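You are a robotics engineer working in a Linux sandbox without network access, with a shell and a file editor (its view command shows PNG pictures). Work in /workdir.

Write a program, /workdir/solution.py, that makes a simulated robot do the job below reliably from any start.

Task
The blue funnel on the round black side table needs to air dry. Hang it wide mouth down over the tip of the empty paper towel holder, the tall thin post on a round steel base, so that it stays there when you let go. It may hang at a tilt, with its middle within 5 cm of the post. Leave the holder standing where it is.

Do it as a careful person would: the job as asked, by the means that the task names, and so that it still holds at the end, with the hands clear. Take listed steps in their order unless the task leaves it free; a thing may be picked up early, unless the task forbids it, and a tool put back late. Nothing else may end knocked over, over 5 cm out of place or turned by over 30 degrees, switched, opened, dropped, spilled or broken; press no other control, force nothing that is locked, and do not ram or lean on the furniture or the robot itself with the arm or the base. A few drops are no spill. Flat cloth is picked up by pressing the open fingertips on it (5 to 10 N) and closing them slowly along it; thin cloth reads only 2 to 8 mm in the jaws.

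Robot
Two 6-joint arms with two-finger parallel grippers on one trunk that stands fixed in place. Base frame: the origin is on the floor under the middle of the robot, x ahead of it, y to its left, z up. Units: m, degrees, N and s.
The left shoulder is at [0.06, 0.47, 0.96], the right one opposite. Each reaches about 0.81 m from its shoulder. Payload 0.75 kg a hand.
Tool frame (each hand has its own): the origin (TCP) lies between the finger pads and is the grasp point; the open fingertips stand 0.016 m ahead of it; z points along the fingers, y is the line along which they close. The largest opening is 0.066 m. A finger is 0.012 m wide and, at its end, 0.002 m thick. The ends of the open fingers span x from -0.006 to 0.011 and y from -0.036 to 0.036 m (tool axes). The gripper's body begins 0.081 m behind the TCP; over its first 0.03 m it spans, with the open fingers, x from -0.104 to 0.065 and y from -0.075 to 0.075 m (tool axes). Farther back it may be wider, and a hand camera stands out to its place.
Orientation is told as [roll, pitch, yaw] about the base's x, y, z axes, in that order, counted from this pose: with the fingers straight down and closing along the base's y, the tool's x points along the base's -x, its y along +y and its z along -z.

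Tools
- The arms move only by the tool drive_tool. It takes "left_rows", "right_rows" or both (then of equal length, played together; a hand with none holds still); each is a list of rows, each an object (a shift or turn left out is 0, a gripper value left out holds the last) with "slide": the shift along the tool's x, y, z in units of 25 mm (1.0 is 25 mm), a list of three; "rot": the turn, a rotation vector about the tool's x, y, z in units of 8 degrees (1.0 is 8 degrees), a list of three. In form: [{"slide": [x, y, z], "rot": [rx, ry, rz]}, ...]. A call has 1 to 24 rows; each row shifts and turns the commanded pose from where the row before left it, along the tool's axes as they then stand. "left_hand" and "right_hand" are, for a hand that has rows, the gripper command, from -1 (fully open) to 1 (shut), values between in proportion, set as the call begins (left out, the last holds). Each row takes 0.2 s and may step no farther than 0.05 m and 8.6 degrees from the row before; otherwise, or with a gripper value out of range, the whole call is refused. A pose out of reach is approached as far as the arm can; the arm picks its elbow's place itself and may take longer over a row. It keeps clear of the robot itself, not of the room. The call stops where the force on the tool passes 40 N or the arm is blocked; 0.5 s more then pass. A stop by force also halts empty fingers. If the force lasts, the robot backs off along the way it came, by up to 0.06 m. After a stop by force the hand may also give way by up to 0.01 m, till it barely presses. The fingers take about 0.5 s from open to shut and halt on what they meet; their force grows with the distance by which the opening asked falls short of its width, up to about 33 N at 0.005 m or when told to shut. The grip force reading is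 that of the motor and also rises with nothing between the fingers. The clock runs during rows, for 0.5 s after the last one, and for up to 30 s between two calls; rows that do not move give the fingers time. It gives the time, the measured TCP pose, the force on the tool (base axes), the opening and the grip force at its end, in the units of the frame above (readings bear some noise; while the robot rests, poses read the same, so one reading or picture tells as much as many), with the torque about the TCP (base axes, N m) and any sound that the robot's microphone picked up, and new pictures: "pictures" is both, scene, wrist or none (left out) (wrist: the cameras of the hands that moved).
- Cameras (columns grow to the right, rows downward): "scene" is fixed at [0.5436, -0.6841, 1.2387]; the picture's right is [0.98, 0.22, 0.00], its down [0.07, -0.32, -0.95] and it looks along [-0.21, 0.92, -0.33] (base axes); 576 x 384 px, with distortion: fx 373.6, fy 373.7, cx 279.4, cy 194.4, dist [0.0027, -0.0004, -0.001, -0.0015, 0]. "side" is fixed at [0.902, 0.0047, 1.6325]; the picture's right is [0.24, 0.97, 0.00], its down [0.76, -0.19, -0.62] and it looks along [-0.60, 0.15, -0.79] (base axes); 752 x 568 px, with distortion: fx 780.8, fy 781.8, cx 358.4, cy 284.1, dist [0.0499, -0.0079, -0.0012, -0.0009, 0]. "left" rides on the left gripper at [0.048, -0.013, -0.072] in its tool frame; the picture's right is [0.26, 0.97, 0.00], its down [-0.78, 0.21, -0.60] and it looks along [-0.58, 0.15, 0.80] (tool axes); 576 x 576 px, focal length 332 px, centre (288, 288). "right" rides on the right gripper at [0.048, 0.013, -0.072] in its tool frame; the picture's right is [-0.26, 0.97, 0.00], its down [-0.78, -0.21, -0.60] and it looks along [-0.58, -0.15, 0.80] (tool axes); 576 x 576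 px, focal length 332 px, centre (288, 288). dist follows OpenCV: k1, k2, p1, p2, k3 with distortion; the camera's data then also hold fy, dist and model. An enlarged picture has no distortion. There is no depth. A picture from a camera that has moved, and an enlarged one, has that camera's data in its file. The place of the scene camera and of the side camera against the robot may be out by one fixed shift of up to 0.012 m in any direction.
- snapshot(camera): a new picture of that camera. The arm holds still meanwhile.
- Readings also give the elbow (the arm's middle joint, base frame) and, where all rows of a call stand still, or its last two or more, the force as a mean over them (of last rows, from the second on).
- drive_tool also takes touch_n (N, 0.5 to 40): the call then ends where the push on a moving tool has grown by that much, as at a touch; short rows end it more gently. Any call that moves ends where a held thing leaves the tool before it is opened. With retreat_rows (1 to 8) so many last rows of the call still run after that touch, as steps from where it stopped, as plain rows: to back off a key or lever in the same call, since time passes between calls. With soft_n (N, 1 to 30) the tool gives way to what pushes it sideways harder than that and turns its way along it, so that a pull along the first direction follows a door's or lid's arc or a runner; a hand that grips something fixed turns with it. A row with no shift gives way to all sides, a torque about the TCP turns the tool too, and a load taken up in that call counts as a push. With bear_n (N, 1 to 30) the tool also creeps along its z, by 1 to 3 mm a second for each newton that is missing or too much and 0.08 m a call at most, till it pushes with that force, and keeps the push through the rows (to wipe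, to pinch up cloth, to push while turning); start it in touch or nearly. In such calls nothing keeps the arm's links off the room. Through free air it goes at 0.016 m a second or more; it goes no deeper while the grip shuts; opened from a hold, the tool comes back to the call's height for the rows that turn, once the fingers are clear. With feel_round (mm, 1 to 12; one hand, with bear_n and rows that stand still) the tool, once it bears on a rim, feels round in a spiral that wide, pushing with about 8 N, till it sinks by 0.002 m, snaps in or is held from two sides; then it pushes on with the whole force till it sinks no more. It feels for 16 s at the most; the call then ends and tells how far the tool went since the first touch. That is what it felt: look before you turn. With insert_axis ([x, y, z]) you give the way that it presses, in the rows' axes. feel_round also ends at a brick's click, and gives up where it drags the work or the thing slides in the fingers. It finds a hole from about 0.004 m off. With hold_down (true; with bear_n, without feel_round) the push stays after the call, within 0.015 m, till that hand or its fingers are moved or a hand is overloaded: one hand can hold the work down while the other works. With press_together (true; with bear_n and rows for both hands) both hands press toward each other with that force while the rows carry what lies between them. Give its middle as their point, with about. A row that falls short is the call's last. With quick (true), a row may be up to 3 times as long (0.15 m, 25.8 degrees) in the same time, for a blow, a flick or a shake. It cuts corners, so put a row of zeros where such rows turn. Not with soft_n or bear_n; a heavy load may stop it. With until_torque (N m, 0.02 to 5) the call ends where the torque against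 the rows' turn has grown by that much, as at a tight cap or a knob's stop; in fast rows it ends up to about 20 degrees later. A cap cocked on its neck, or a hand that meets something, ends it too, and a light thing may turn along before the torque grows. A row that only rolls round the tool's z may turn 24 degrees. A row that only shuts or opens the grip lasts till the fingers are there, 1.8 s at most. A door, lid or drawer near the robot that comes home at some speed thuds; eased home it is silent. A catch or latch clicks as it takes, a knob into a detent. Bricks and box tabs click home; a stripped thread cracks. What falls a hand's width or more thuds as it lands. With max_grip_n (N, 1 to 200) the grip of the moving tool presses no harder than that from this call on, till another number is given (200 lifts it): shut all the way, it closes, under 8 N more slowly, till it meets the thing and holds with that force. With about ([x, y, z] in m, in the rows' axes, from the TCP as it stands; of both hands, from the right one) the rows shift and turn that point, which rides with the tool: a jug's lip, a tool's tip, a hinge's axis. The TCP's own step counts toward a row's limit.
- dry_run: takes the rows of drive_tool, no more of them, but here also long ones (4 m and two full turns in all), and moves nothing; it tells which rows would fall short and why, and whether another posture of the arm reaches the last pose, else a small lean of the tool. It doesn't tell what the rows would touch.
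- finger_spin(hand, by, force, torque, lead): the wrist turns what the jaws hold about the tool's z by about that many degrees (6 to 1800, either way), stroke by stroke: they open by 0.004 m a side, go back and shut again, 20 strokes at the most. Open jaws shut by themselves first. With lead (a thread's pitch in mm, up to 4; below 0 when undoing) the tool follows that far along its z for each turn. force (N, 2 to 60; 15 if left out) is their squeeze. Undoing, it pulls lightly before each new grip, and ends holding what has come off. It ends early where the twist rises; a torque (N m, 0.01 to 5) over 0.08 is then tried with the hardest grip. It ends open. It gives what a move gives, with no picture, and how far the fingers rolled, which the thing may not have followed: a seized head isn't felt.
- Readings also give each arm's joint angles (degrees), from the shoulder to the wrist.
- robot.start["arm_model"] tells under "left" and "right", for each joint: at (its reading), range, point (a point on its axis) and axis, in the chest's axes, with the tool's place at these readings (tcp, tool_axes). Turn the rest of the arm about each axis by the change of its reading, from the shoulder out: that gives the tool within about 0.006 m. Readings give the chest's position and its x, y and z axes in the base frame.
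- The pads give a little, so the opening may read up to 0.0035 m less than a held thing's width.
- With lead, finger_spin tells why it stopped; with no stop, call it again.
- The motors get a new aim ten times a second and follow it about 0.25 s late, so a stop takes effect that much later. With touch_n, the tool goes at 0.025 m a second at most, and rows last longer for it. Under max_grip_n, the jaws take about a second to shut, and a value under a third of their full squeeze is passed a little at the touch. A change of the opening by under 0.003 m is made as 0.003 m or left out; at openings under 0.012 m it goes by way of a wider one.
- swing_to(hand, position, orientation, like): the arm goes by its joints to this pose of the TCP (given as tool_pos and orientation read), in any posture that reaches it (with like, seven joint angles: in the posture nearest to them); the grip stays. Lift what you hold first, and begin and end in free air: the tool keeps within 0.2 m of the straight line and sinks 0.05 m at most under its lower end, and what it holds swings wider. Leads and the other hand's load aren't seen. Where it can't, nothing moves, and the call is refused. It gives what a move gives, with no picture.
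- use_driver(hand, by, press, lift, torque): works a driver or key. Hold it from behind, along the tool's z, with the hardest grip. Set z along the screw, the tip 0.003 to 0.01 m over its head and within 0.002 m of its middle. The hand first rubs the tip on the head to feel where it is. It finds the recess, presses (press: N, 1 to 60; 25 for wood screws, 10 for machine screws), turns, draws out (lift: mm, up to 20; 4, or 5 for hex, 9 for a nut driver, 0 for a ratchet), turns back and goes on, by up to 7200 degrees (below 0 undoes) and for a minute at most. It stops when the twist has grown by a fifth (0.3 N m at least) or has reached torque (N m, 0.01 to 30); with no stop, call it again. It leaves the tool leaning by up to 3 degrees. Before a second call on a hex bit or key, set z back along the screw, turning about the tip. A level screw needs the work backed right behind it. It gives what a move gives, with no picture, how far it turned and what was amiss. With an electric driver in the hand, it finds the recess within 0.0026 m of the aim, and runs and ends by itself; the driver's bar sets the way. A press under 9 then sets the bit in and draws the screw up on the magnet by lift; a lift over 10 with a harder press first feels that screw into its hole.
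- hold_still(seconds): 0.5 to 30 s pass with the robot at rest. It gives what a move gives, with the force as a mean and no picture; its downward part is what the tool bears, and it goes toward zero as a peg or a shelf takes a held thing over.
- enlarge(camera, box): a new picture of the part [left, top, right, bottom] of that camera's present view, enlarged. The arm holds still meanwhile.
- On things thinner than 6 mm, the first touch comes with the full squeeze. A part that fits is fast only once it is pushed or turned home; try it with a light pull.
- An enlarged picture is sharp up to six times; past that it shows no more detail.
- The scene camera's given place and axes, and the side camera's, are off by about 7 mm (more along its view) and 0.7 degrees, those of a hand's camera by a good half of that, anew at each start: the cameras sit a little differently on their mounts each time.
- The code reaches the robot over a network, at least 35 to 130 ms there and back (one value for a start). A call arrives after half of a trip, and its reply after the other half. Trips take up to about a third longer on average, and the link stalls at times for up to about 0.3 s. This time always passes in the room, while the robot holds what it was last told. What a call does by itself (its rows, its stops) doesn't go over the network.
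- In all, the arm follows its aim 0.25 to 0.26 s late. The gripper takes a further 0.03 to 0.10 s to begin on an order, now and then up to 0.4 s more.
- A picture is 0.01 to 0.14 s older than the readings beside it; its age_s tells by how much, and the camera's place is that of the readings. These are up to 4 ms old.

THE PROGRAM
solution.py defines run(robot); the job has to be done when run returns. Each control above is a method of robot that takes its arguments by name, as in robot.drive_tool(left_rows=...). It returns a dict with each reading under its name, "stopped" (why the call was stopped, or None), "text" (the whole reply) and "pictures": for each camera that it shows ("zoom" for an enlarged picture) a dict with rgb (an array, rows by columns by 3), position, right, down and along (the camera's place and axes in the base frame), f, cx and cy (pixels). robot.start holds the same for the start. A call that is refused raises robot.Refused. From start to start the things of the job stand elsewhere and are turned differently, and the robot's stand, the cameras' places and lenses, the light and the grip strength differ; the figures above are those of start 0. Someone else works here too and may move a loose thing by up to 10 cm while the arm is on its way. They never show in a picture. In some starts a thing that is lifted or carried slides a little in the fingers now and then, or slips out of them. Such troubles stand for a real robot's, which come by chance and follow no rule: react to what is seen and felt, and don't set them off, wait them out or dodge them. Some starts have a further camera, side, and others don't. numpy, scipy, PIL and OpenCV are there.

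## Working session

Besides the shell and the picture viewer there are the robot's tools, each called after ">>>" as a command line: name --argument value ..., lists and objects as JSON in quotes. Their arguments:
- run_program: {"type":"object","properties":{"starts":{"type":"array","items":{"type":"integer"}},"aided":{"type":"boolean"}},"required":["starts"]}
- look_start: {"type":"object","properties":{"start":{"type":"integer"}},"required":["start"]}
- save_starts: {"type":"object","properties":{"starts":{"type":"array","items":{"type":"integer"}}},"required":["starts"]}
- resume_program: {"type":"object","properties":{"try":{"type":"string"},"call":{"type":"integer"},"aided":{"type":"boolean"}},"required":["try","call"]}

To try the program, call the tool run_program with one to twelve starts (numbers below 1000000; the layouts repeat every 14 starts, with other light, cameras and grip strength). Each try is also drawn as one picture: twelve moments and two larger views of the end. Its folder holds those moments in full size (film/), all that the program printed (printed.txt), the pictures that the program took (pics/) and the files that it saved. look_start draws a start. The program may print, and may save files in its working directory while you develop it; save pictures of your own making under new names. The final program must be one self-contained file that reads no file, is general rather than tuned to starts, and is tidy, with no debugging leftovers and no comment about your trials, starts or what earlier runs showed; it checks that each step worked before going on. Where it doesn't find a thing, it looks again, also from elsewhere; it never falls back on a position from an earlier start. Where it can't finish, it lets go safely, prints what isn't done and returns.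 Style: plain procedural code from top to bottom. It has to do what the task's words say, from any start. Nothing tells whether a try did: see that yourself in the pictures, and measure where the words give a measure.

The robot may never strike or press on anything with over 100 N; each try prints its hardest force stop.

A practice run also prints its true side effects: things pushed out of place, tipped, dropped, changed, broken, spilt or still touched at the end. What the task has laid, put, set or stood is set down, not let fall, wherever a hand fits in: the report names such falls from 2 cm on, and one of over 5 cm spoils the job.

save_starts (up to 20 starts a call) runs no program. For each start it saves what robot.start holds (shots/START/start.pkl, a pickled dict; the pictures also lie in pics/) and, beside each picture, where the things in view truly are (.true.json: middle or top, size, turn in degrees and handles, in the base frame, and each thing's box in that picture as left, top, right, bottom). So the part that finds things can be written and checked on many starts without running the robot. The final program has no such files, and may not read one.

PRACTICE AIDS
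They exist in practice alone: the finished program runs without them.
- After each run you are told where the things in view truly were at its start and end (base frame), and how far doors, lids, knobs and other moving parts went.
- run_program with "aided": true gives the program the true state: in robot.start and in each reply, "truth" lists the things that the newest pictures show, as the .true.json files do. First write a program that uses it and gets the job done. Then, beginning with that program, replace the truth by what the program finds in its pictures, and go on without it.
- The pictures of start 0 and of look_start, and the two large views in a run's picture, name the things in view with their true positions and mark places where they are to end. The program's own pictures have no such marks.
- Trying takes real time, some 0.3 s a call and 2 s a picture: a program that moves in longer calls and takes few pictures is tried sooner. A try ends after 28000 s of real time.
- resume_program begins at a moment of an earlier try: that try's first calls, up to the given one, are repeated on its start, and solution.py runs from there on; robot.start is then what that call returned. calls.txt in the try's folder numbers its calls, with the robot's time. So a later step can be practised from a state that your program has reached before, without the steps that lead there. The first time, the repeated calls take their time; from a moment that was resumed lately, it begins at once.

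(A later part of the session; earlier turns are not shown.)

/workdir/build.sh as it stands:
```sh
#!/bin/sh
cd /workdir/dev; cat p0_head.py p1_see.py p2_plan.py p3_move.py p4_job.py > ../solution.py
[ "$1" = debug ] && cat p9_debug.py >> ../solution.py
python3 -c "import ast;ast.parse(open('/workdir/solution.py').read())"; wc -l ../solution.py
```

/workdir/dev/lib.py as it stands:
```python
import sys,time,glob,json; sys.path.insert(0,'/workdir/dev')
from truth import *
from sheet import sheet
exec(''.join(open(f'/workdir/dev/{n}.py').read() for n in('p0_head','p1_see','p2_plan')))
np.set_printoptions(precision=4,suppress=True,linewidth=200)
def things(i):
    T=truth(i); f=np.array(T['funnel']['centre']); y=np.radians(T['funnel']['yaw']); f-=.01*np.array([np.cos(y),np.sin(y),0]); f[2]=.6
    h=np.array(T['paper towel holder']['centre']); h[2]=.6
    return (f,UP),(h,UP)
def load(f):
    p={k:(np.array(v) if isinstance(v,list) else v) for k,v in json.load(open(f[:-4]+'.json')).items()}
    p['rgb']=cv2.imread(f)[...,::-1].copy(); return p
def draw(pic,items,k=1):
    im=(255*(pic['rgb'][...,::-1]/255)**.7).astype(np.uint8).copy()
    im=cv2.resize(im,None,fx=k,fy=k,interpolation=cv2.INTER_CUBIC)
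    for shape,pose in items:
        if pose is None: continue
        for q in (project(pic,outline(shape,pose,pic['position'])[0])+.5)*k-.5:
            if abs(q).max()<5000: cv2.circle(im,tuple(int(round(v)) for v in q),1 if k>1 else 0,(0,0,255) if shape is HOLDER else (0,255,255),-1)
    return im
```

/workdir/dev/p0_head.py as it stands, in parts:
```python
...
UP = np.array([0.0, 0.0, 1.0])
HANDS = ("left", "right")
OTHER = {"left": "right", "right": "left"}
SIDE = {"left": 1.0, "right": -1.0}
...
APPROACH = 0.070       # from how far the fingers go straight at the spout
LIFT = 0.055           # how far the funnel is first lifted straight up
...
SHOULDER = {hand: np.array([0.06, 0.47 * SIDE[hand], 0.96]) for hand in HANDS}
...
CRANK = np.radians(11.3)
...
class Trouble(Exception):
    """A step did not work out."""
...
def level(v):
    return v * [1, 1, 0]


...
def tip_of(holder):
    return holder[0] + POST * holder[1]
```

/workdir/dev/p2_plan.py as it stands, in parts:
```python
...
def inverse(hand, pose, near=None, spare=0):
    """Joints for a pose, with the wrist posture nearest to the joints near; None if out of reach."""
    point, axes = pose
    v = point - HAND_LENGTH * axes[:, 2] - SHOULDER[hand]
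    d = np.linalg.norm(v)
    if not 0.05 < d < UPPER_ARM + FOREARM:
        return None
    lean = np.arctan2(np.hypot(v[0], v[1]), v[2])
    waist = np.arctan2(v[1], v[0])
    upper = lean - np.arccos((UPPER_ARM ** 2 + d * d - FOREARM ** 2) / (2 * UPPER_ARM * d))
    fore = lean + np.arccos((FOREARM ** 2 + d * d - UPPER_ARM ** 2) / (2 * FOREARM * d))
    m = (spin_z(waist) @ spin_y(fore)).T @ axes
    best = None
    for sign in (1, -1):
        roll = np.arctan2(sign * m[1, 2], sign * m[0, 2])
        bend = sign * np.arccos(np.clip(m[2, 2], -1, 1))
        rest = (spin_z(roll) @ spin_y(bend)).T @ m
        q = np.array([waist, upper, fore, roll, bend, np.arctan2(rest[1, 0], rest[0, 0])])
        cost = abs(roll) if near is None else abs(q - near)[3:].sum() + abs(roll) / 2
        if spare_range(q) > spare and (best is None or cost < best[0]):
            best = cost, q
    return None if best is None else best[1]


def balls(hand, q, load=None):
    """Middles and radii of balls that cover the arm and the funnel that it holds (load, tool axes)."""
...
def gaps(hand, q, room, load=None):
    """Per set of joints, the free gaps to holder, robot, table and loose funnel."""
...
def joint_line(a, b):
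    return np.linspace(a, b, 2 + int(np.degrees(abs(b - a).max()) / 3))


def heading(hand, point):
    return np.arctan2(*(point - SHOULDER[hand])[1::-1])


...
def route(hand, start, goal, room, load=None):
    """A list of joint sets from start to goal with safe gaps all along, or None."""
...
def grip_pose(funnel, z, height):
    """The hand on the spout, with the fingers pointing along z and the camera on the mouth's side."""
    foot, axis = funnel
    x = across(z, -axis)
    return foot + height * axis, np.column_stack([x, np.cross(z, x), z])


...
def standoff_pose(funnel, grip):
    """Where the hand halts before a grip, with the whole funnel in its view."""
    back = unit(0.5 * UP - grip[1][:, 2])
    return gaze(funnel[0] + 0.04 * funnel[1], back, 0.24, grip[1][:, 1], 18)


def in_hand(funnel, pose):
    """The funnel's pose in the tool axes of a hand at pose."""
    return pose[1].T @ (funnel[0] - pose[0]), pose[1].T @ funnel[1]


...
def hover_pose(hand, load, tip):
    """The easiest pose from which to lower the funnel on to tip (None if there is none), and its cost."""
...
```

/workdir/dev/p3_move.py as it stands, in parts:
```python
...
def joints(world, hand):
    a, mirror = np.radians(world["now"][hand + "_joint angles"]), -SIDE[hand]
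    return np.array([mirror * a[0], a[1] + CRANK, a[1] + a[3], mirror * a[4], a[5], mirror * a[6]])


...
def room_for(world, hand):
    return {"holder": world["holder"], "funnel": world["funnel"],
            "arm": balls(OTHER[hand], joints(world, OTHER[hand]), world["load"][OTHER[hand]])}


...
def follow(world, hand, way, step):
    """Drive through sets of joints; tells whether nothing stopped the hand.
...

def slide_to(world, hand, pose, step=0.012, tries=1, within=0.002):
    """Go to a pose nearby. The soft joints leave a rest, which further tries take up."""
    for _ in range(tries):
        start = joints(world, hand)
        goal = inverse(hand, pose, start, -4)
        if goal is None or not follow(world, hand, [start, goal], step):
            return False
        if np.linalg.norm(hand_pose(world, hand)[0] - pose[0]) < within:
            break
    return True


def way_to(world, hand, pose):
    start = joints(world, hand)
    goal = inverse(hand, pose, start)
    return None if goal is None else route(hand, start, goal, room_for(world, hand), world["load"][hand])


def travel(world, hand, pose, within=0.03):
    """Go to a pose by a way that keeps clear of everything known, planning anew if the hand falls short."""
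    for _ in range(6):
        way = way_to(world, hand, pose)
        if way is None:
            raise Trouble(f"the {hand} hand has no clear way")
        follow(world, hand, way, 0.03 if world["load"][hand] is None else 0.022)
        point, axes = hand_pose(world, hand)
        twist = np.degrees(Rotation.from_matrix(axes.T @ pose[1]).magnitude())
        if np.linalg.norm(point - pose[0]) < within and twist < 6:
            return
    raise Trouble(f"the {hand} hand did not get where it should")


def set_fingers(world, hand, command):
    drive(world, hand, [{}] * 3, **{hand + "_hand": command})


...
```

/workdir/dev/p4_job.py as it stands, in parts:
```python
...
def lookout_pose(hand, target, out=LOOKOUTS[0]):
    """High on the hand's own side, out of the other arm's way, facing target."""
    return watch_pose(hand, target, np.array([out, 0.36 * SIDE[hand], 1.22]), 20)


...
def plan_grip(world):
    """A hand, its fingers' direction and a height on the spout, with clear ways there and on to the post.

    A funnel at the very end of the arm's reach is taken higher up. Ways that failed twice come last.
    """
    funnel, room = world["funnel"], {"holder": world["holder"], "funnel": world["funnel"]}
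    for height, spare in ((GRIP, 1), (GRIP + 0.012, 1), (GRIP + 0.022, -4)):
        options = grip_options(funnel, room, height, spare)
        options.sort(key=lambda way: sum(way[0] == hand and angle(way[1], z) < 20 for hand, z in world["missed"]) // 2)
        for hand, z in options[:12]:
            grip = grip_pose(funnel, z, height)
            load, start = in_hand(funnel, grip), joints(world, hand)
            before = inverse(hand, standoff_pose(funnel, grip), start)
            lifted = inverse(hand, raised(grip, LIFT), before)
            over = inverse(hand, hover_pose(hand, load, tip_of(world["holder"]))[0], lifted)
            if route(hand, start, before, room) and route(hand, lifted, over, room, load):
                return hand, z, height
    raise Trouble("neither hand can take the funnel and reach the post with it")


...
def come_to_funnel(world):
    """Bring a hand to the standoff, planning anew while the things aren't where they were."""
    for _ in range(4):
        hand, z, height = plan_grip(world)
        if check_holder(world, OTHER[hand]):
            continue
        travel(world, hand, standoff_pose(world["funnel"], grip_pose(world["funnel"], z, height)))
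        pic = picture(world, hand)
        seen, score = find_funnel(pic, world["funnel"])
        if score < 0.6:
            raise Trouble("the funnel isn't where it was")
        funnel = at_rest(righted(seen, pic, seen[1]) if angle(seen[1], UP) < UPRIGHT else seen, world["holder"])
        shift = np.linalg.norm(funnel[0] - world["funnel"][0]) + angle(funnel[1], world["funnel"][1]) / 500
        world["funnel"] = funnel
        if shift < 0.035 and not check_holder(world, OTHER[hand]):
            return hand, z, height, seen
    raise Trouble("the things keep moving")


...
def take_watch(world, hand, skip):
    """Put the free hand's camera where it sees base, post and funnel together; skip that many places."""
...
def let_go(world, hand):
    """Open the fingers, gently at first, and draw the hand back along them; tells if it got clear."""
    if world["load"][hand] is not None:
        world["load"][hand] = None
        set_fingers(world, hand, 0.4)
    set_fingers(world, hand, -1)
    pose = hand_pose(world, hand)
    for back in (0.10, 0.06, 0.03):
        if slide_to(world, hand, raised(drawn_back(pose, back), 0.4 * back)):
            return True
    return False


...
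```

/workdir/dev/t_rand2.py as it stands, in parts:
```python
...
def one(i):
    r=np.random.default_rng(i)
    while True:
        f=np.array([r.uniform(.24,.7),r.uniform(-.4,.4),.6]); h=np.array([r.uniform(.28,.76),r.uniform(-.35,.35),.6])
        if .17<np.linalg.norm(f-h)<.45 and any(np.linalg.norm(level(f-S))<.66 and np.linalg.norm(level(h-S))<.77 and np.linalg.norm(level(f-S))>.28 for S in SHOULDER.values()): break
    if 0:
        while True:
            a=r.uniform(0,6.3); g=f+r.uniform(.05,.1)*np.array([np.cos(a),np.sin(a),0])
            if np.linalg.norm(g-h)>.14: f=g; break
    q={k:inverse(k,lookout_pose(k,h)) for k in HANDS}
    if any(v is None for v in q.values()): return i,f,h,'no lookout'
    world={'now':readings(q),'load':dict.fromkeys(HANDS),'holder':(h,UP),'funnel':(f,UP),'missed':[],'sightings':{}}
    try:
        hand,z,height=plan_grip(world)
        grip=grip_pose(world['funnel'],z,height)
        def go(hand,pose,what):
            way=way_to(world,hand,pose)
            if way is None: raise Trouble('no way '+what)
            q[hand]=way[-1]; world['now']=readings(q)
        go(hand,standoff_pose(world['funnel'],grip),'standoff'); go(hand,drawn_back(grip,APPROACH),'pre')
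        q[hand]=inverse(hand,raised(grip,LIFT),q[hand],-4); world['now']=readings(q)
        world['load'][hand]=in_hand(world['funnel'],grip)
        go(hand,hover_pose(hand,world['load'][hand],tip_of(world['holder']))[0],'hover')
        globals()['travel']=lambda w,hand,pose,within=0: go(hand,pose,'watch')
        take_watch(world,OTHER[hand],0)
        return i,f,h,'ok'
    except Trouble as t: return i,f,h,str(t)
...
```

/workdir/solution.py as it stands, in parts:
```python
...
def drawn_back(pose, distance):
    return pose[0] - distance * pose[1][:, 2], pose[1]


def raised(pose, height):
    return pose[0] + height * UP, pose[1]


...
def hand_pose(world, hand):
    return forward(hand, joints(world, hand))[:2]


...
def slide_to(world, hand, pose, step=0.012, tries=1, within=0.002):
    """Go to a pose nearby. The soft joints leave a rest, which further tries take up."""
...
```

```bash
cd /workdir && python3 - <<'EOF'
p='dev/p4_job.py'; s=open(p).read()
old='''        if slide_to(world, hand, raised(drawn_back(pose, back), 0.4 * back)):
            return True
    return False
'''
new='''        if slide_to(world, hand, raised(drawn_back(pose, back), 0.4 * back), tries=2, within=0.04):
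            break
    return np.linalg.norm(hand_pose(world, hand)[0] - pose[0]) > 0.025
'''
assert old in s
open(p,'w').write(s.replace(old,new))
EOF
./build.sh && md5sum solution.py && awk 'length>120{print FILENAME": "FNR": "length}' solution.py; python3 -m pyflakes solution.py 2>/dev/null; diff dev/final_v2.py solution.py
```

```text
1104 ../solution.py
9a41fab127480bcc24ee3450aea182de  solution.py
480a481,486
> def unrolled(q, before):
>     """A nearly straight wrist would roll far for a slight turn of the hand; it keeps its roll instead."""
>     roll = q[3] - before[3]
>     return q if abs(q[4]) > 0.25 else np.r_[q[:3], before[3], q[4] * np.cos(roll), q[5] + roll]
> 
> 
509c515
<                     column.append(q)
---
>                     column.append(unrolled(q, column[-1]))
630c636
<     """drive_tool rows that lead through sets of joints, in steps of at most step metres."""
---
>     """drive_tool rows that lead through sets of joints in steps of at most step metres, and where each begins."""
643c649
<     return [{"slide": slide.tolist(), "rot": rot.tolist()} for slide, rot in zip(slides, rots)]
---
>     return [{"slide": slide.tolist(), "rot": rot.tolist()} for slide, rot in zip(slides, rots)], points[:-1]
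658c664,677
<     """Play rows; tells whether they ran to their end."""
---
>     """Play up to 24 rows; tells whether nothing stopped them."""
>     world["now"] = world["robot"].drive_tool(**{hand + "_rows": rows}, **options)
>     check_load(world)
>     if world["now"]["stopped"]:
>         print(f"The {hand} hand stopped: {world['now']['stopped']}")
>     return not world["now"]["stopped"]
> 
> 
> def follow(world, hand, way, step):
>     """Drive through sets of joints; tells whether nothing stopped the hand.
> 
>     Rows count from where the hand is, so the rest is left out once the hand is off its way.
>     """
>     rows, points = rows_along(hand, way, step)
660,663c679,681
<         world["now"] = world["robot"].drive_tool(**{hand + "_rows": rows[first:first + 24]}, **options)
<         check_load(world)
<         if world["now"]["stopped"]:
<             print(f"The {hand} hand stopped: {world['now']['stopped']}")
---
>         if np.linalg.norm(hand_pose(world, hand)[0] - points[first]) > 0.03:
>             break
>         if not drive(world, hand, rows[first:first + 24]):
673c691
<         if goal is None or not drive(world, hand, rows_along(hand, [start, goal], step)):
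---
>         if goal is None or not follow(world, hand, [start, goal], step):
687,688c705,706
<     """Go to a pose by a way that keeps clear of everything known."""
<     for _ in range(4):
---
>     """Go to a pose by a way that keeps clear of everything known, planning anew if the hand falls short."""
>     for _ in range(6):
692c710
<         drive(world, hand, rows_along(hand, way, 0.03 if world["load"][hand] is None else 0.022))
---
>         follow(world, hand, way, 0.03 if world["load"][hand] is None else 0.022)
902c920
<     """See how the funnel sits in the fingers now."""
---
>     """See how the funnel sits in the fingers now; it may have slid down in them."""
904,906c922,927
<     seen, score = find_funnel(picture(world, hand), (point + axes @ foot, axes @ axis))
<     if score > 0.6 and np.linalg.norm(np.cross(point - seen[0], seen[1])) < 0.02:
<         world["load"][hand] = in_hand(seen, (point, axes))
---
>     pic = picture(world, hand)
>     for slid in (0, 0.025):
>         seen, score = find_funnel(pic, (point + axes @ (foot - slid * axis), axes @ axis))
>         if score > 0.6 and np.linalg.norm(np.cross(point - seen[0], seen[1])) < 0.02:
>             world["load"][hand] = in_hand(seen, (point, axes))
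>             return
959c980
<     While it is clear of the post, it is also turned upright as far as the arm easily can.
---
>     While it is clear of the post, it is also turned as nearly upright as the arm's reach allows.
964,970c985,996
<     lever = axes @ world["load"][hand][0]
<     options = []
<     for share in (0, 0.5, 1) if depth < 0 and angle(axis, UP) > 3 else (0,):
<         tilt = turn(share * Rotation.from_matrix(turn_onto(axis, UP)).as_rotvec())
<         pose = point + (-depth * tilt @ axis - foot) + lever - tilt @ lever, tilt @ axes
<         options.append((strain(inverse(hand, pose, joints(world, hand))) + angle(tilt @ axis, UP) / 8, pose))
<     slide_to(world, hand, min(options, key=lambda option: option[0])[1], 0.008, tries=3)
---
>     lever, home = axes @ world["load"][hand][0], unit(level(SHOULDER[hand] - point))
> 
>     def pose_for(slant, inside_by):
>         tilt = turn_onto(axis, slant)
>         return point - foot - inside_by * slant + lever - tilt @ lever, tilt @ axes
> 
>     def cost(slant):
>         strains = [strain(inverse(hand, pose_for(slant, d), joints(world, hand))) for d in (depth, SEAT)]
>         return sum(strains) + angle(slant, UP) / 8 - 0.4 * (slant is axis)
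> 
>     slants = [axis, unit(axis + UP)] + [unit(UP + lean * home) for lean in (0, 0.1, 0.2, 0.3, 0.4)]
>     slide_to(world, hand, pose_for(min(slants, key=cost) if depth < 0 else axis, depth), 0.008, tries=3)
1009,1011c1035,1037
<         if slide_to(world, hand, raised(drawn_back(pose, back), 0.4 * back)):
<             return True
<     return False
---
>         if slide_to(world, hand, raised(drawn_back(pose, back), 0.4 * back), tries=2, within=0.04):
>             break
>     return np.linalg.norm(hand_pose(world, hand)[0] - pose[0]) > 0.025
```

>>> run_program --starts '[113,114,115,116,117,118,119,120,121,122,123,124]'

```text
start 113: the program ran to its end; ended at 55 s after 51 calls; force stops 0; side effects: none; picture: runs/030_start113/film.png
truly, at the start (base frame, m): funnel middle [0.376, -0.079, 0.662], turned -97.0 degrees; paper towel holder middle [0.539, 0.143, 0.776], turned -71.0 degrees
truly, at the end (base frame, m): funnel middle [0.542, 0.133, 0.956], turned -73.0 degrees; paper towel holder middle [0.539, 0.143, 0.776], turned -72.0 degrees
Done: the funnel hangs on the post.

start 114: the program ran to its end; ended at 128 s after 94 calls; force stops 0; side effects: none; picture: runs/030_start114/film.png
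truly, at the start (base frame, m): funnel middle [0.309, 0.195, 0.662], turned -143.0 degrees; paper towel holder middle [0.55, 0.071, 0.776], turned 59.0 degrees
truly, at the end (base frame, m): funnel middle [0.555, 0.062, 0.956], turned -59.0 degrees; paper towel holder middle [0.55, 0.071, 0.776], turned 59.0 degrees
Trouble: the funnel isn't where the hand can take it as planned.
Trouble: the funnel isn't where the hand can take it as planned.
Done: the funnel hangs on the post.

start 115: the program ran to its end; ended at 69 s after 56 calls; force stops 0; side effects: none; picture: runs/030_start115/film.png
truly, at the start (base frame, m): funnel middle [0.263, 0.192, 0.662], turned 33.0 degrees; paper towel holder middle [0.487, 0.152, 0.776], turned -156.0 degrees
truly, at the end (base frame, m): funnel middle [0.479, 0.16, 0.955], turned 139.0 degrees; paper towel holder middle [0.487, 0.152, 0.776], turned -156.0 degrees
Done: the funnel hangs on the post.

start 116: the program ran to its end; ended at 63 s after 55 calls; force stops 0; side effects: none; picture: runs/030_start116/film.png
truly, at the start (base frame, m): funnel middle [0.398, 0.186, 0.662], turned 112.0 degrees; paper towel holder middle [0.565, 0.012, 0.776], turned 38.0 degrees
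truly, at the end (base frame, m): funnel middle [0.559, 0.022, 0.955], turned 123.0 degrees; paper towel holder middle [0.565, 0.012, 0.776], turned 38.0 degrees
Done: the funnel hangs on the post.

start 117: the program ran to its end; ended at 57 s after 54 calls; force stops 0; side effects: none; picture: runs/030_start117/film.png
truly, at the start (base frame, m): funnel middle [0.368, 0.067, 0.662], turned 132.0 degrees; paper towel holder middle [0.599, -0.026, 0.776], turned 88.0 degrees
truly, at the end (base frame, m): funnel middle [0.588, -0.019, 0.954], turned 151.0 degrees; paper towel holder middle [0.599, -0.026, 0.776], turned 88.0 degrees
Done: the funnel hangs on the post.

start 118: the program ran to its end; ended at 53 s after 53 calls; force stops 0; side effects: none; picture: runs/030_start118/film.png
truly, at the start (base frame, m): funnel middle [0.41, -0.19, 0.662], turned 1.0 degrees; paper towel holder middle [0.338, 0.002, 0.776], turned 149.0 degrees
truly, at the end (base frame, m): funnel middle [0.347, 0.006, 0.956], turned 27.0 degrees; paper towel holder middle [0.338, 0.002, 0.776], turned 149.0 degrees
Done: the funnel hangs on the post.

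start 119: the program ran to its end; ended at 65 s after 55 calls; force stops 0; side effects: none; picture: runs/030_start119/film.png
truly, at the start (base frame, m): funnel middle [0.311, 0.21, 0.662], turned 93.0 degrees; paper towel holder middle [0.487, -0.056, 0.776], turned -151.0 degrees
truly, at the end (base frame, m): funnel middle [0.477, -0.05, 0.955], turned 139.0 degrees; paper towel holder middle [0.487, -0.056, 0.776], turned -151.0 degrees
Done: the funnel hangs on the post.

start 120: the program ran to its end; ended at 62 s after 62 calls; force stops 0; side effects: none; picture: runs/030_start120/film.png
truly, at the start (base frame, m): funnel middle [0.364, 0.073, 0.662], turned -148.0 degrees; paper towel holder middle [0.699, 0.1, 0.776], turned -161.0 degrees
truly, at the end (base frame, m): funnel middle [0.69, 0.093, 0.955], turned -123.0 degrees; paper towel holder middle [0.699, 0.1, 0.776], turned -161.0 degrees
Done: the funnel hangs on the post.

start 121: the program ran to its end; ended at 58 s after 53 calls; force stops 0; side effects: none; picture: runs/030_start121/film.png
truly, at the start (base frame, m): funnel middle [0.559, -0.21, 0.662], turned 31.0 degrees; paper towel holder middle [0.546, 0.003, 0.776], turned 8.0 degrees
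truly, at the end (base frame, m): funnel middle [0.552, 0.012, 0.955], turned 50.0 degrees; paper towel holder middle [0.546, 0.003, 0.776], turned 8.0 degrees
Done: the funnel hangs on the post.

start 122: the program ran to its end; ended at 62 s after 55 calls; force stops 0; side effects: none; picture: runs/030_start122/film.png
truly, at the start (base frame, m): funnel middle [0.437, 0.215, 0.662], turned 180.0 degrees; paper towel holder middle [0.565, -0.006, 0.776], turned -46.0 degrees
truly, at the end (base frame, m): funnel middle [0.555, -0.004, 0.956], turned 170.0 degrees; paper towel holder middle [0.565, -0.006, 0.776], turned -46.0 degrees
Done: the funnel hangs on the post.

start 123: the program ran to its end; ended at 52 s after 50 calls; force stops 0; side effects: none; picture: runs/030_start123/film.png
truly, at the start (base frame, m): funnel middle [0.614, -0.152, 0.662], turned 48.0 degrees; paper towel holder middle [0.532, 0.082, 0.776], turned 146.0 degrees
truly, at the end (base frame, m): funnel middle [0.536, 0.091, 0.956], turned 67.0 degrees; paper towel holder middle [0.532, 0.082, 0.776], turned 145.0 degrees
Done: the funnel hangs on the post.

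start 124: the program ran to its end; ended at 66 s after 55 calls; force stops 0; side effects: none; picture: runs/030_start124/film.png
truly, at the start (base frame, m): funnel middle [0.618, -0.214, 0.662], turned 168.0 degrees; paper towel holder middle [0.461, 0.1, 0.776], turned -156.0 degrees
truly, at the end (base frame, m): funnel middle [0.451, 0.096, 0.955], turned -161.0 degrees; paper towel holder middle [0.461, 0.1, 0.776], turned -156.0 degrees
Done: the funnel hangs on the post.
```

View /workdir/runs/030_start114/film.png

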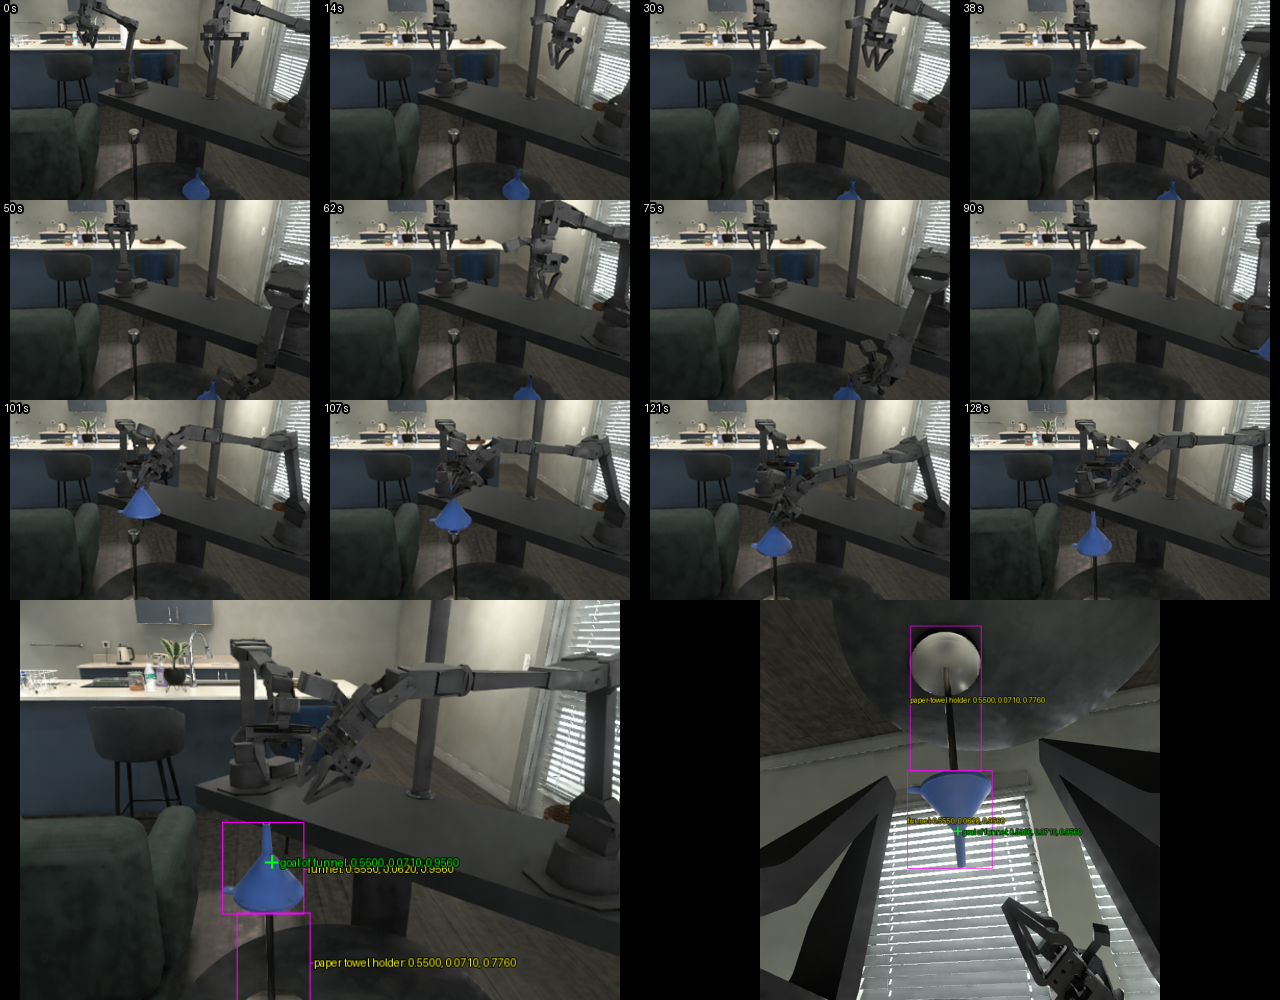

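```bash
cd /workdir/dev && export OMP_NUM_THREADS=1 && cat t_replay.py && python3 t_replay.py ../runs/030_start114 | head -60; cat ../runs/030_start114/calls.txt | tr '\n' ';'
```

```text
from lib import *
exec(open('p3_move.py').read()+open('p4_job.py').read())
r=sys.argv[1]
for f in sorted(glob.glob(f'../runs/{r}/pics/*.png')):
    if 'left' in f or 'right' in f:
        p=load(f); fu,s=find_funnel(p); h,hs=find_holder(p)
        t=f"{f[-14:]} cam {p['position'].round(3)} F "+('-' if fu is None else f'{fu[0].round(3)} tilt {angle(fu[1],UP):.0f} s {s:.2f}')
        if hs>.6:
            t+=f' | H {righted(h,p,h[1])[0].round(3)} {hs:.2f}'
            if s>.5 and fu[0][2]>.8: t+=f' depth,beside {np.round(offsets(h,fu),3)}'
        print(t)
s/000_left.png cam [0.226 0.213 1.224] F [0.284 0.167 0.607] tilt 4 s 0.93
/000_right.png cam [ 0.252 -0.458  1.231] F -
s/002_left.png cam [0.227 0.343 1.22 ] F [0.29  0.165 0.617] tilt 3 s 0.95
/005_right.png cam [ 0.208 -0.354  1.219] F [0.244 0.247 0.634] tilt 5 s 0.98
s/007_left.png cam [0.226 0.315 1.219] F [0.291 0.164 0.614] tilt 2 s 0.96 | H [0.542 0.07  0.6  ] 0.82
/009_right.png cam [ 0.22  -0.318  1.222] F [0.238 0.245 0.608] tilt 5 s 0.66 | H [0.521 0.095 0.6  ] 0.93
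/010_right.png cam [ 0.22  -0.318  1.223] F [0.239 0.234 0.621] tilt 4 s 0.71 | H [0.521 0.095 0.601] 0.93
s/013_left.png cam [0.307 0.331 0.849] F [0.327 0.199 0.608] tilt 3 s 0.97
/014_right.png cam [ 0.22  -0.317  1.223] F [0.24  0.228 0.627] tilt 4 s 0.73 | H [0.521 0.096 0.601] 0.94
s/017_left.png cam [0.315 0.346 0.753] F [0.328 0.324 0.682] tilt 92 s 0.85
s/022_left.png cam [0.238 0.302 1.219] F [0.321 0.242 0.609] tilt 5 s 0.95 | H [0.544 0.069 0.601] 0.84
/024_right.png cam [ 0.224 -0.309  1.218] F [0.266 0.319 0.579] tilt 31 s 0.47 | H [0.52  0.092 0.599] 0.92
/025_right.png cam [ 0.224 -0.31   1.218] F [0.266 0.316 0.581] tilt 33 s 0.47 | H [0.52  0.094 0.6  ] 0.91
s/028_left.png cam [0.307 0.404 0.85 ] F [0.358 0.281 0.607] tilt 3 s 0.97
/029_right.png cam [ 0.223 -0.31   1.217] F [0.264 0.498 0.447] tilt 109 s 0.47 | H [0.52  0.092 0.599] 0.92
s/031_left.png cam [0.314 0.421 0.752] F [0.365 0.294 0.599] tilt 1 s 0.95
s/033_left.png cam [0.331 0.408 0.727] F [0.364 0.293 0.599] tilt 1 s 0.95
s/036_left.png cam [0.336 0.385 0.713] F [0.361 0.293 0.6  ] tilt 2 s 0.98
s/041_left.png cam [0.331 0.373 0.699] F [0.347 0.269 0.604] tilt 1 s 0.96
s/048_left.png cam [0.371 0.322 1.216] F [0.32  0.222 0.613] tilt 2 s 0.96 | H [0.545 0.074 0.6  ] 0.85
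/050_right.png cam [ 0.351 -0.334  1.224] F - | H [0.518 0.081 0.599] 0.93
/053_right.png cam [ 0.228 -0.311  1.218] F [0.255 0.304 0.612] tilt 4 s 0.66 | H [0.521 0.093 0.6  ] 0.93
s/055_left.png cam [0.378 0.375 0.86 ] F [0.34  0.251 0.608] tilt 3 s 0.95
/056_right.png cam [ 0.227 -0.311  1.218] F [0.253 0.306 0.61 ] tilt 3 s 0.62 | H [0.522 0.095 0.6  ] 0.92
s/059_left.png cam [0.388 0.384 0.764] F [0.349 0.256 0.604] tilt 2 s 0.95
s/061_left.png cam [0.391 0.367 0.742] F [0.347 0.257 0.604] tilt 2 s 0.97
s/064_left.png cam [0.382 0.349 0.723] F [0.346 0.26  0.603] tilt 1 s 1.00
s/066_left.png cam [0.372 0.341 0.713] F [0.345 0.263 0.603] tilt 1 s 1.00
s/071_left.png cam [0.366 0.342 0.757] F [0.337 0.265 0.647] tilt 1 s 0.99
s/077_left.png cam [0.46  0.133 1.13 ] F [0.533 0.093 1.021] tilt 3 s 0.94
/080_right.png cam [ 0.283 -0.138  1.062] F [0.537 0.096 1.012] tilt 5 s 0.74 | H [0.552 0.072 0.602] 0.93 depth,beside [-0.066  0.029]
/083_right.png cam [ 0.283 -0.138  1.061] F [0.538 0.097 1.012] tilt 6 s 0.74 | H [0.552 0.072 0.602] 0.92 depth,beside [-0.066  0.03 ]
/089_right.png cam [ 0.283 -0.138  1.06 ] F [0.55  0.074 0.975] tilt 2 s 0.74 | H [0.552 0.072 0.602] 0.91 depth,beside [-0.032  0.003]
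/094_right.png cam [ 0.283 -0.138  1.059] F [0.545 0.074 0.928] tilt 3 s 0.73 | H [0.525 0.049 0.558] 0.65 depth,beside [0.001 0.022]
/100_right.png cam [ 0.283 -0.138  1.058] F [0.542 0.074 0.909] tilt 4 s 0.75 | H [0.523 0.047 0.559] 0.71 depth,beside [0.022 0.024]
/104_right.png cam [ 0.282 -0.138  1.058] F [0.541 0.073 0.887] tilt 4 s 0.73 | H [0.557 0.076 0.615] 0.93 depth,beside [0.063 0.006]
/112_right.png cam [ 0.283 -0.138  1.057] F [0.544 0.075 0.885] tilt 3 s 0.97 | H [0.556 0.074 0.61 ] 0.95 depth,beside [0.063 0.003]
1 3.6 s drive_tool;2 3.7 s snapshot;3 7.9 s drive_tool;4 8.0 s snapshot;5 10.1 s drive_tool;6 10.3 s snapshot;7 12.4 s drive_tool;8 12.5 s snapshot;9 14.4 s snapshot;10 18.1 s drive_tool;11 18.2 s snapshot;12 18.4 s snapshot;13 21.5 s drive_tool;14 21.6 s snapshot;15 23.0 s drive_tool;16 26.1 s drive_tool;17 30.3 s drive_tool;18 30.4 s snapshot;19 31.7 s drive_tool;20 31.8 s snapshot;21 33.8 s snapshot;22 37.8 s drive_tool;23 37.9 s snapshot;24 38.0 s snapshot;25 41.2 s drive_tool;26 41.3 s snapshot;27 42.6 s drive_tool;28 42.7 s snapshot;29 43.8 s drive_tool;30 43.9 s snapshot;31 49.5 s drive_tool;32 51.4 s drive_tool;33 52.2 s drive_tool;34 52.3 s snapshot;35 53.6 s drive_tool;36 56.5 s drive_tool;37 62.4 s drive_tool;38 63.5 s drive_tool;39 63.6 s snapshot;40 65.6 s drive_tool;41 65.7 s snapshot;42 68.2 s drive_tool;43 68.3 s snapshot;44 72.1 s drive_tool;45 72.2 s snapshot;46 72.4 s snapshot;47 74.5 s drive_tool;48 74.6 s snapshot;49 75.8 s drive_tool;50 75.9 s snapshot;51 77.0 s drive_tool;52 77.8 s drive_tool;53 77.9 s snapshot;54 79.1 s drive_tool;55 79.2 s snapshot;56 80.8 s drive_tool;57 82.3 s drive_tool;58 84.0 s drive_tool;59 84.1 s snapshot;60 89.9 s drive_tool;61 95.3 s drive_tool;62 98.6 s drive_tool;63 98.7 s snapshot;64 101.2 s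 drive_tool;65 101.3 s snapshot;66 102.0 s enlarge;67 102.1 s enlarge;68 102.7 s snapshot;69 102.9 s enlarge;70 105.4 s drive_tool;71 106.3 s drive_tool;72 107.2 s drive_tool;73 107.3 s snapshot;74 107.6 s enlarge;75 110.1 s drive_tool;76 110.9 s drive_tool;77 111.9 s drive_tool;78 112.0 s snapshot;79 112.2 s enlarge;80 114.1 s drive_tool;81 114.9 s drive_tool;82 115.8 s drive_tool;83 115.9 s snapshot;84 116.1 s enlarge;85 118.0 s drive_tool;86 118.8 s drive_tool;87 119.0 s snapshot;88 119.2 s enlarge;89 121.1 s drive_tool;90 122.5 s drive_tool;91 125.3 s drive_tool;92 128.0 s hold_still;93 128.1 s snapshot;94 128.3 s enlarge;
```

```bash
cd /workdir && cp solution.py dev/final_v3.py && cat > solution.py <<'EOF'
def run(robot):
    s=robot.start
    print([l for l in s['text'].split('\n') if l.startswith(('stopped','heard','left hand','right hand')) or 'left_joint angles' in l or 'left_tool_pos' in l or 'left_orient' in l])
EOF
```

```text
(no output)
```

>>> resume_program --try "030_start114" --call 29 --aided true

```text
start 114: the program ran to its end; ended at 44 s after 0 calls; force stops 0; side effects: none; picture: runs/031_start114/film.png
truly, at the start (base frame, m): funnel middle [0.309, 0.195, 0.662], turned -143.0 degrees; paper towel holder middle [0.55, 0.071, 0.776], turned 59.0 degrees
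truly, at the end (base frame, m): funnel middle [0.339, 0.273, 0.662], turned -140.0 degrees; paper towel holder middle [0.55, 0.071, 0.776], turned 59.0 degrees; round side table middle [0.484, 0.18, 0.3], turned -45.0 degrees
['left_tool_pos: [0.3629, 0.3027, 0.7033]', 'left_orientation: [0.8, -50.3, -80.6]', 'left_joint angles: [3.4, 44.9, 0.0, 131.0, 100.5, 49.4, -175.5]']
```

>>> resume_program --try "030_start114" --call 31 --aided true

```text
start 114: the program ran to its end; ended at 50 s after 0 calls; force stops 0; side effects: none; picture: runs/032_start114/film.png
truly, at the start (base frame, m): funnel middle [0.309, 0.195, 0.662], turned -143.0 degrees; paper towel holder middle [0.55, 0.071, 0.776], turned 59.0 degrees
truly, at the end (base frame, m): funnel middle [0.339, 0.273, 0.662], turned -140.0 degrees; paper towel holder middle [0.55, 0.071, 0.776], turned 59.0 degrees; round side table middle [0.484, 0.18, 0.3], turned -45.0 degrees
['left_tool_pos: [0.4071, 0.3571, 0.6561]', 'left_orientation: [19.5, -29.8, -84.0]', 'left_joint angles: [5.7, 47.4, 0.0, 130.5, -45.0, -33.5, -27.7]']
```

>>> resume_program --try "030_start114" --call 33 --aided true

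```text
start 114: the program ran to its end; ended at 52 s after 0 calls; force stops 0; side effects: none; picture: runs/033_start114/film.png
truly, at the start (base frame, m): funnel middle [0.309, 0.195, 0.662], turned -143.0 degrees; paper towel holder middle [0.55, 0.071, 0.776], turned 59.0 degrees
truly, at the end (base frame, m): funnel middle [0.325, 0.253, 0.662], turned -136.0 degrees; paper towel holder middle [0.55, 0.071, 0.776], turned 59.0 degrees; round side table middle [0.484, 0.18, 0.3], turned -45.0 degrees
['left_tool_pos: [0.358, 0.2906, 0.6893]', 'left_orientation: [0.1, -50.0, -79.9]', 'left_joint angles: [6.1, 47.8, 0.0, 130.3, -75.4, -49.4, 2.4]']
```

```bash
cd /workdir && cp dev/final_v3.py solution.py
```

```text
(no output)
```

```bash
cd /workdir && python3 - <<'EOF'
p='dev/p2_plan.py'; s=open(p).read()
old='''    """Joints for a pose, with the wrist posture nearest to the joints near; None if out of reach."""'''
new='''    """Joints for a pose, with the wrist least twisted or nearest to the joints near; None if out of reach."""'''
assert old in s; s=s.replace(old,new)
old='''cost = abs(roll) if near is None else'''
new='''cost = abs(roll) + abs(q[5]) if near is None else'''
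assert old in s; s=s.replace(old,new)
old='''def heading(hand, point):'''
new='''def stray(hand, start, goal):
    """How far any part of the arm strays from its straight line while the joints go from start to goal."""
    points = balls(hand, joint_line(start, goal))[0]
    return np.linalg.norm(points - np.linspace(points[0], points[-1], len(points)), axis=-1).max()


def heading(hand, point):'''
assert old in s; s=s.replace(old,new)
open(p,'w').write(s)

p='dev/p3_move.py'; s=open(p).read()
old=s[s.index('def slide_to'):s.index('def set_fingers')]
new='''def slide_to(world, hand, pose, step=0.012, tries=1, within=0.002):
    """Go straight to a pose nearby, if the arm can. The soft joints leave a rest, which further tries take up."""
    for _ in range(tries):
        start = joints(world, hand)
        goal = inverse(hand, pose, start, -4)
        if goal is None or stray(hand, start, goal) > 0.02 or not follow(world, hand, [start, goal], step):
            return False
        if np.linalg.norm(hand_pose(world, hand)[0] - pose[0]) < within:
            break
    return True


def way_to(world, hand, pose, like=None):
    """A clear way to a pose, or None. The wrist ends in the posture nearest to like, else to its present one."""
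    start = joints(world, hand)
    goal = inverse(hand, pose, start if like is None else like)
    return None if goal is None else route(hand, start, goal, room_for(world, hand), world["load"][hand])


def travel(world, hand, pose, within=0.03, like=None):
    """Go to a pose by a way that keeps clear of everything known, planning anew if the hand falls short."""
    for _ in range(6):
        way = way_to(world, hand, pose, like)
        if way is None:
            raise Trouble(f"the {hand} hand has no clear way")
        follow(world, hand, way, 0.03 if world["load"][hand] is None else 0.022)
        point, axes = hand_pose(world, hand)
        twist = np.degrees(Rotation.from_matrix(axes.T @ pose[1]).magnitude())
        if np.linalg.norm(point - pose[0]) < within and twist < 6:
            return
    raise Trouble(f"the {hand} hand did not get where it should")


'''
s=s.replace(old,new)
open(p,'w').write(s)

p='dev/p4_job.py'; s=open(p).read()
old='''            load, start = in_hand(funnel, grip), joints(world, hand)
            before = inverse(hand, standoff_pose(funnel, grip), start)
            lifted = inverse(hand, raised(grip, LIFT), before)
            over = inverse(hand, hover_pose(hand, load, tip_of(world["holder"]))[0], lifted)
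            if route(hand, start, before, room) and route(hand, lifted, over, room, load):
                return hand, z, height
'''
new='''            load, q = in_hand(funnel, grip), inverse(hand, grip, spare=spare)
            before, lifted = inverse(hand, standoff_pose(funnel, grip), q), inverse(hand, raised(grip, LIFT), q)
            over = inverse(hand, hover_pose(hand, load, tip_of(world["holder"]))[0], lifted)
            if route(hand, joints(world, hand), before, room) and route(hand, lifted, over, room, load):
                return hand, z, height, q
'''
assert old in s; s=s.replace(old,new)
old='''    """A hand, its fingers' direction and a height on the spout, with clear ways there and on to the post.
'''
new='''    """A hand, its fingers' direction, a height on the spout and joints, with clear ways there and on to the post.
'''
assert old in s; s=s.replace(old,new)
old='''        hand, z, height = plan_grip(world)
'''
new='''        hand, z, height, q = plan_grip(world)
'''
assert old in s; s=s.replace(old,new)
old='''grip_pose(world["funnel"], z, height)))
'''
new='''grip_pose(world["funnel"], z, height)), like=q)
'''
assert old in s; s=s.replace(old,new)
open(p,'w').write(s)
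EOF
./build.sh; awk 'length>120{print FILENAME": "FNR": "length}' solution.py
cat > dev/t_rand3.py <<'EOF'
import sys,time; sys.path.insert(0,'/workdir')
from multiprocessing import Pool
import numpy as np
exec(open('/workdir/solution.py').read())
def readings(q):
    out={}
    for h in HANDS:
        a=q[h]; m=-SIDE[h]
        out[h+'_joint angles']=np.degrees([m*a[0],a[1]-CRANK,0,a[2]-(a[1]-CRANK),m*a[3],a[4],m*a[5]])
    return out
def one(i):
    r=np.random.default_rng(i)
    while True:
        f=np.array([r.uniform(.22,.7),r.uniform(-.4,.4),.6]); h=np.array([r.uniform(.28,.76),r.uniform(-.35,.35),.6])
        if .15<np.linalg.norm(f-h)<.45 and any(np.linalg.norm(level(f-S))<.66 and np.linalg.norm(level(h-S))<.77 and np.linalg.norm(level(f-S))>.26 for S in SHOULDER.values()): break
    q={k:inverse(k,lookout_pose(k,h)) for k in HANDS}
    if any(v is None for v in q.values()): return i,f,h,'no lookout',{}
    world={'now':readings(q),'load':dict.fromkeys(HANDS),'holder':(h,UP),'funnel':(f,UP),'missed':[],'sightings':{}}
    info={}
    try:
        hand,z,height,like=plan_grip(world)
        grip=grip_pose(world['funnel'],z,height)
        def go(hand,pose,what,like=None):
            way=way_to(world,hand,pose,like)
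            if way is None: raise Trouble('no way '+what)
            info[what]=(np.degrees(way[-1][3:]).round(),round(stray(hand,way[0],way[-1]),3),len(way))
            q[hand]=way[-1]; world['now']=readings(q)
        def slide(pose,what):
            g=inverse(hand,pose,q[hand],-4)
            if g is None: raise Trouble('no slide '+what)
            info[what]=(np.degrees(g[3:]).round(),round(stray(hand,q[hand],g),3),2)
            if info[what][1]>.02: raise Trouble('stray '+what)
            q[hand]=g; world['now']=readings(q)
        go(hand,standoff_pose(world['funnel'],grip),'standoff',like); go(hand,drawn_back(grip,APPROACH),'pre')
        slide(drawn_back(grip,.04),'a1'); slide(drawn_back(grip,.015),'a2'); slide(grip,'grip'); slide(raised(grip,LIFT),'lift')
        load=world['load'][hand]=in_hand(world['funnel'],grip)
        hov=hover_pose(hand,load,tip_of(world['holder']))[0]
        go(hand,hov,'hover')
        globals()['travel']=lambda w,hand,pose,within=0: go(hand,pose,'watch')
        take_watch(world,OTHER[hand],0)
        ax=hov[1]@load[1]
        for k,d in enumerate((.025,.07,.098,.12)): slide((hov[0]-d*ax,hov[1]),f'l{k}')
        seat=hov[0]-.12*ax,hov[1]
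        slide(raised(drawn_back(seat,.1),.04),'back')
        return i,f,h,'ok',info
    except Trouble as t: return i,f,h,str(t),info
if __name__=='__main__':
    with Pool(2) as p: R=p.map(one,range(600),4)
    bad=[r for r in R if r[3]!='ok']; print(len(bad),'of',len(R))
    for i,f,h,w,info in bad: print(i,f[:2].round(2),h[:2].round(2),round(np.linalg.norm(f-h),2),w,list(info.items())[-2:])
    for k in R[0][4]:
        v=[r[4][k] for r in R if k in r[4]]
        a=np.array([x[0] for x in v]); s=np.array([x[1] for x in v])
        print(k,'max roll/spin',abs(a[:,0]).max(),abs(a[:,2]).max(),'>150:',(abs(a[:,[0,2]]).max(1)>150).sum(),'stray',np.percentile(s,[50,95,99,100]))
EOF
cd dev; export OMP_NUM_THREADS=1; time python3 t_rand3.py
```

```text
1110 ../solution.py
4 of 600
353 [ 0.33 -0.3 ] [ 0.52 -0.15] 0.24 stray a2 [('a1', (array([ 103.,   39., -174.]), np.float64(0.001), 2)), ('a2', (array([-71., -39.,   2.]), np.float64(0.138), 2))]
468 [0.46 0.14] [0.29 0.33] 0.26 no slide back [('l2', (array([-0., 25.,  0.]), np.float64(0.0), 2)), ('l3', (array([-0., 20.,  0.]), np.float64(0.0), 2))]
545 [0.32 0.25] [0.59 0.33] 0.29 stray a2 [('a1', (array([-103.,   44.,  176.]), np.float64(0.001), 2)), ('a2', (array([ 72., -44.,  -2.]), np.float64(0.156), 2))]
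572 [0.35 0.29] [0.3  0.15] 0.15 stray grip [('a2', (array([-108.,   44.,  177.]), np.float64(0.0), 2)), ('grip', (array([ 69., -44.,  -2.]), np.float64(0.156), 2))]
standoff max roll/spin 169.0 137.0 >150: 75 stray [0.069   0.299   0.31401 0.326  ]
pre max roll/spin 144.0 172.0 >150: 13 stray [0.019   0.067   0.09301 0.108  ]
a1 max roll/spin 142.0 176.0 >150: 13 stray [0.    0.001 0.001 0.001]
a2 max roll/spin 140.0 177.0 >150: 11 stray [0.    0.    0.    0.156]
grip max roll/spin 139.0 177.0 >150: 10 stray [0.    0.    0.    0.156]
lift max roll/spin 141.0 163.0 >150: 7 stray [0.001 0.002 0.002 0.002]
hover max roll/spin 0.0 0.0 >150: 0 stray [0.082   0.1982  0.24012 0.27   ]
watch max roll/spin 29.0 125.0 >150: 0 stray [0.034   0.0742  0.08604 0.113  ]
l0 max roll/spin 0.0 0.0 >150: 0 stray [0. 0. 0. 0.]
l1 max roll/spin 0.0 0.0 >150: 0 stray [0.001 0.001 0.001 0.001]
l2 max roll/spin 0.0 0.0 >150: 0 stray [0. 0. 0. 0.]
l3 max roll/spin 0.0 0.0 >150: 0 stray [0. 0. 0. 0.]
back max roll/spin 0.0 0.0 >150: 0 stray [0.006 0.008 0.01  0.011]
real	1m24.360s
user	2m44.554s
sys	0m0.332s
```

```bash
cd /workdir && python3 - <<'EOF'
p='dev/p3_move.py'; s=open(p).read()
old=s[s.index('def way_to'):s.index('        if way is None:\n            raise')]
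new='''def way_to(world, hand, pose):
    """A clear way to a pose, ending with the wrist least twisted; None if there is none."""
    start, goal = joints(world, hand), inverse(hand, pose)
    return None if goal is None else route(hand, start, goal, room_for(world, hand), world["load"][hand])


def travel(world, hand, pose, within=0.03):
    """Go to a pose by a way that keeps clear of everything known, planning anew if the hand falls short."""
    for _ in range(6):
        way = way_to(world, hand, pose)
'''
s=s.replace(old,new)
open(p,'w').write(s)

p='dev/p4_job.py'; s=open(p).read()
old=s[s.index('            load, q = in_hand'):s.index('    raise Trouble("neither hand')]
new='''            load = in_hand(funnel, grip)
            halt, before, lifted, over = (inverse(hand, pose) for pose in (
                standoff_pose(funnel, grip), drawn_back(grip, APPROACH), raised(grip, LIFT),
                hover_pose(hand, load, tip_of(world["holder"]))[0]))
            legs = (joints(world, hand), halt, None), (halt, before, None), (lifted, over, load)
            if all(route(hand, start, goal, room, held) for start, goal, held in legs):
                return hand, z, height
'''
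s=s.replace(old,new)
s=s.replace('''    """A hand, its fingers' direction, a height on the spout and joints, with clear ways there and on to the post.
''','''    """A hand, its fingers' direction and a height on the spout, with clear ways there and on to the post.
''')
s=s.replace('hand, z, height, q = plan_grip','hand, z, height = plan_grip').replace(', like=q)',')')
open(p,'w').write(s)
s=open('dev/t_rand3.py').read().replace('hand,z,height,like=','hand,z,height=').replace('way_to(world,hand,pose,like)','way_to(world,hand,pose)').replace("'standoff',like)","'standoff')")
open('dev/t_rand3.py','w').write(s)
EOF
./build.sh; awk 'length>120{print FILENAME": "FNR": "length}' solution.py; cd dev; export OMP_NUM_THREADS=1; time python3 t_rand3.py
```

```text
1111 ../solution.py
1 of 600
468 [0.46 0.14] [0.29 0.33] 0.26 no slide back [('l2', (array([-0., 25.,  0.]), np.float64(0.0), 2)), ('l3', (array([-0., 20.,  0.]), np.float64(0.0), 2))]
standoff max roll/spin 133.0 138.0 >150: 0 stray [0.067   0.08905 0.2481  0.274  ]
pre max roll/spin 144.0 126.0 >150: 0 stray [0.02    0.16605 0.19602 0.204  ]
a1 max roll/spin 142.0 127.0 >150: 0 stray [0.    0.001 0.001 0.001]
a2 max roll/spin 140.0 128.0 >150: 0 stray [0. 0. 0. 0.]
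grip max roll/spin 139.0 129.0 >150: 0 stray [0. 0. 0. 0.]
lift max roll/spin 141.0 124.0 >150: 0 stray [0.001 0.002 0.002 0.002]
hover max roll/spin 0.0 0.0 >150: 0 stray [0.089   0.19805 0.24003 0.27   ]
watch max roll/spin 29.0 125.0 >150: 0 stray [0.034   0.07405 0.08601 0.113  ]
l0 max roll/spin 0.0 0.0 >150: 0 stray [0. 0. 0. 0.]
l1 max roll/spin 0.0 0.0 >150: 0 stray [0.001 0.001 0.001 0.001]
l2 max roll/spin 0.0 0.0 >150: 0 stray [0. 0. 0. 0.]
l3 max roll/spin 0.0 0.0 >150: 0 stray [0. 0. 0. 0.]
back max roll/spin 0.0 0.0 >150: 0 stray [0.006 0.008 0.01  0.011]
real	1m24.327s
user	2m45.537s
sys	0m0.167s
```

```bash
cd /workdir && cat > dev/p8_test.py <<'EOF'

_follow=follow
def follow(world,hand,way,step):
    s=stray(hand,way[0],way[-1])
    if len(way)>2:
        q=np.vstack([joint_line(a,b) for a,b in zip(way,way[1:])])
        print('   way',round(s,3),[np.degrees(w).round().astype(int).tolist() for w in way],gaps(hand,q,room_for(world,hand),world['load'][hand]).min(0).round(3))
    r=_follow(world,hand,way,step)
    if 'truth' in world['robot'].start and len(way)>2:
        print('   truth',[(t['name'][:3],t['centre'],t['yaw']) for t in world['robot'].snapshot(camera=hand)['truth'] if t['name'][:3]!='rou'])
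    return r
_stray=stray
EOF
./build.sh && cat dev/p8_test.py dev/p9_debug.py >> solution.py
```

```text
1111 ../solution.py
```

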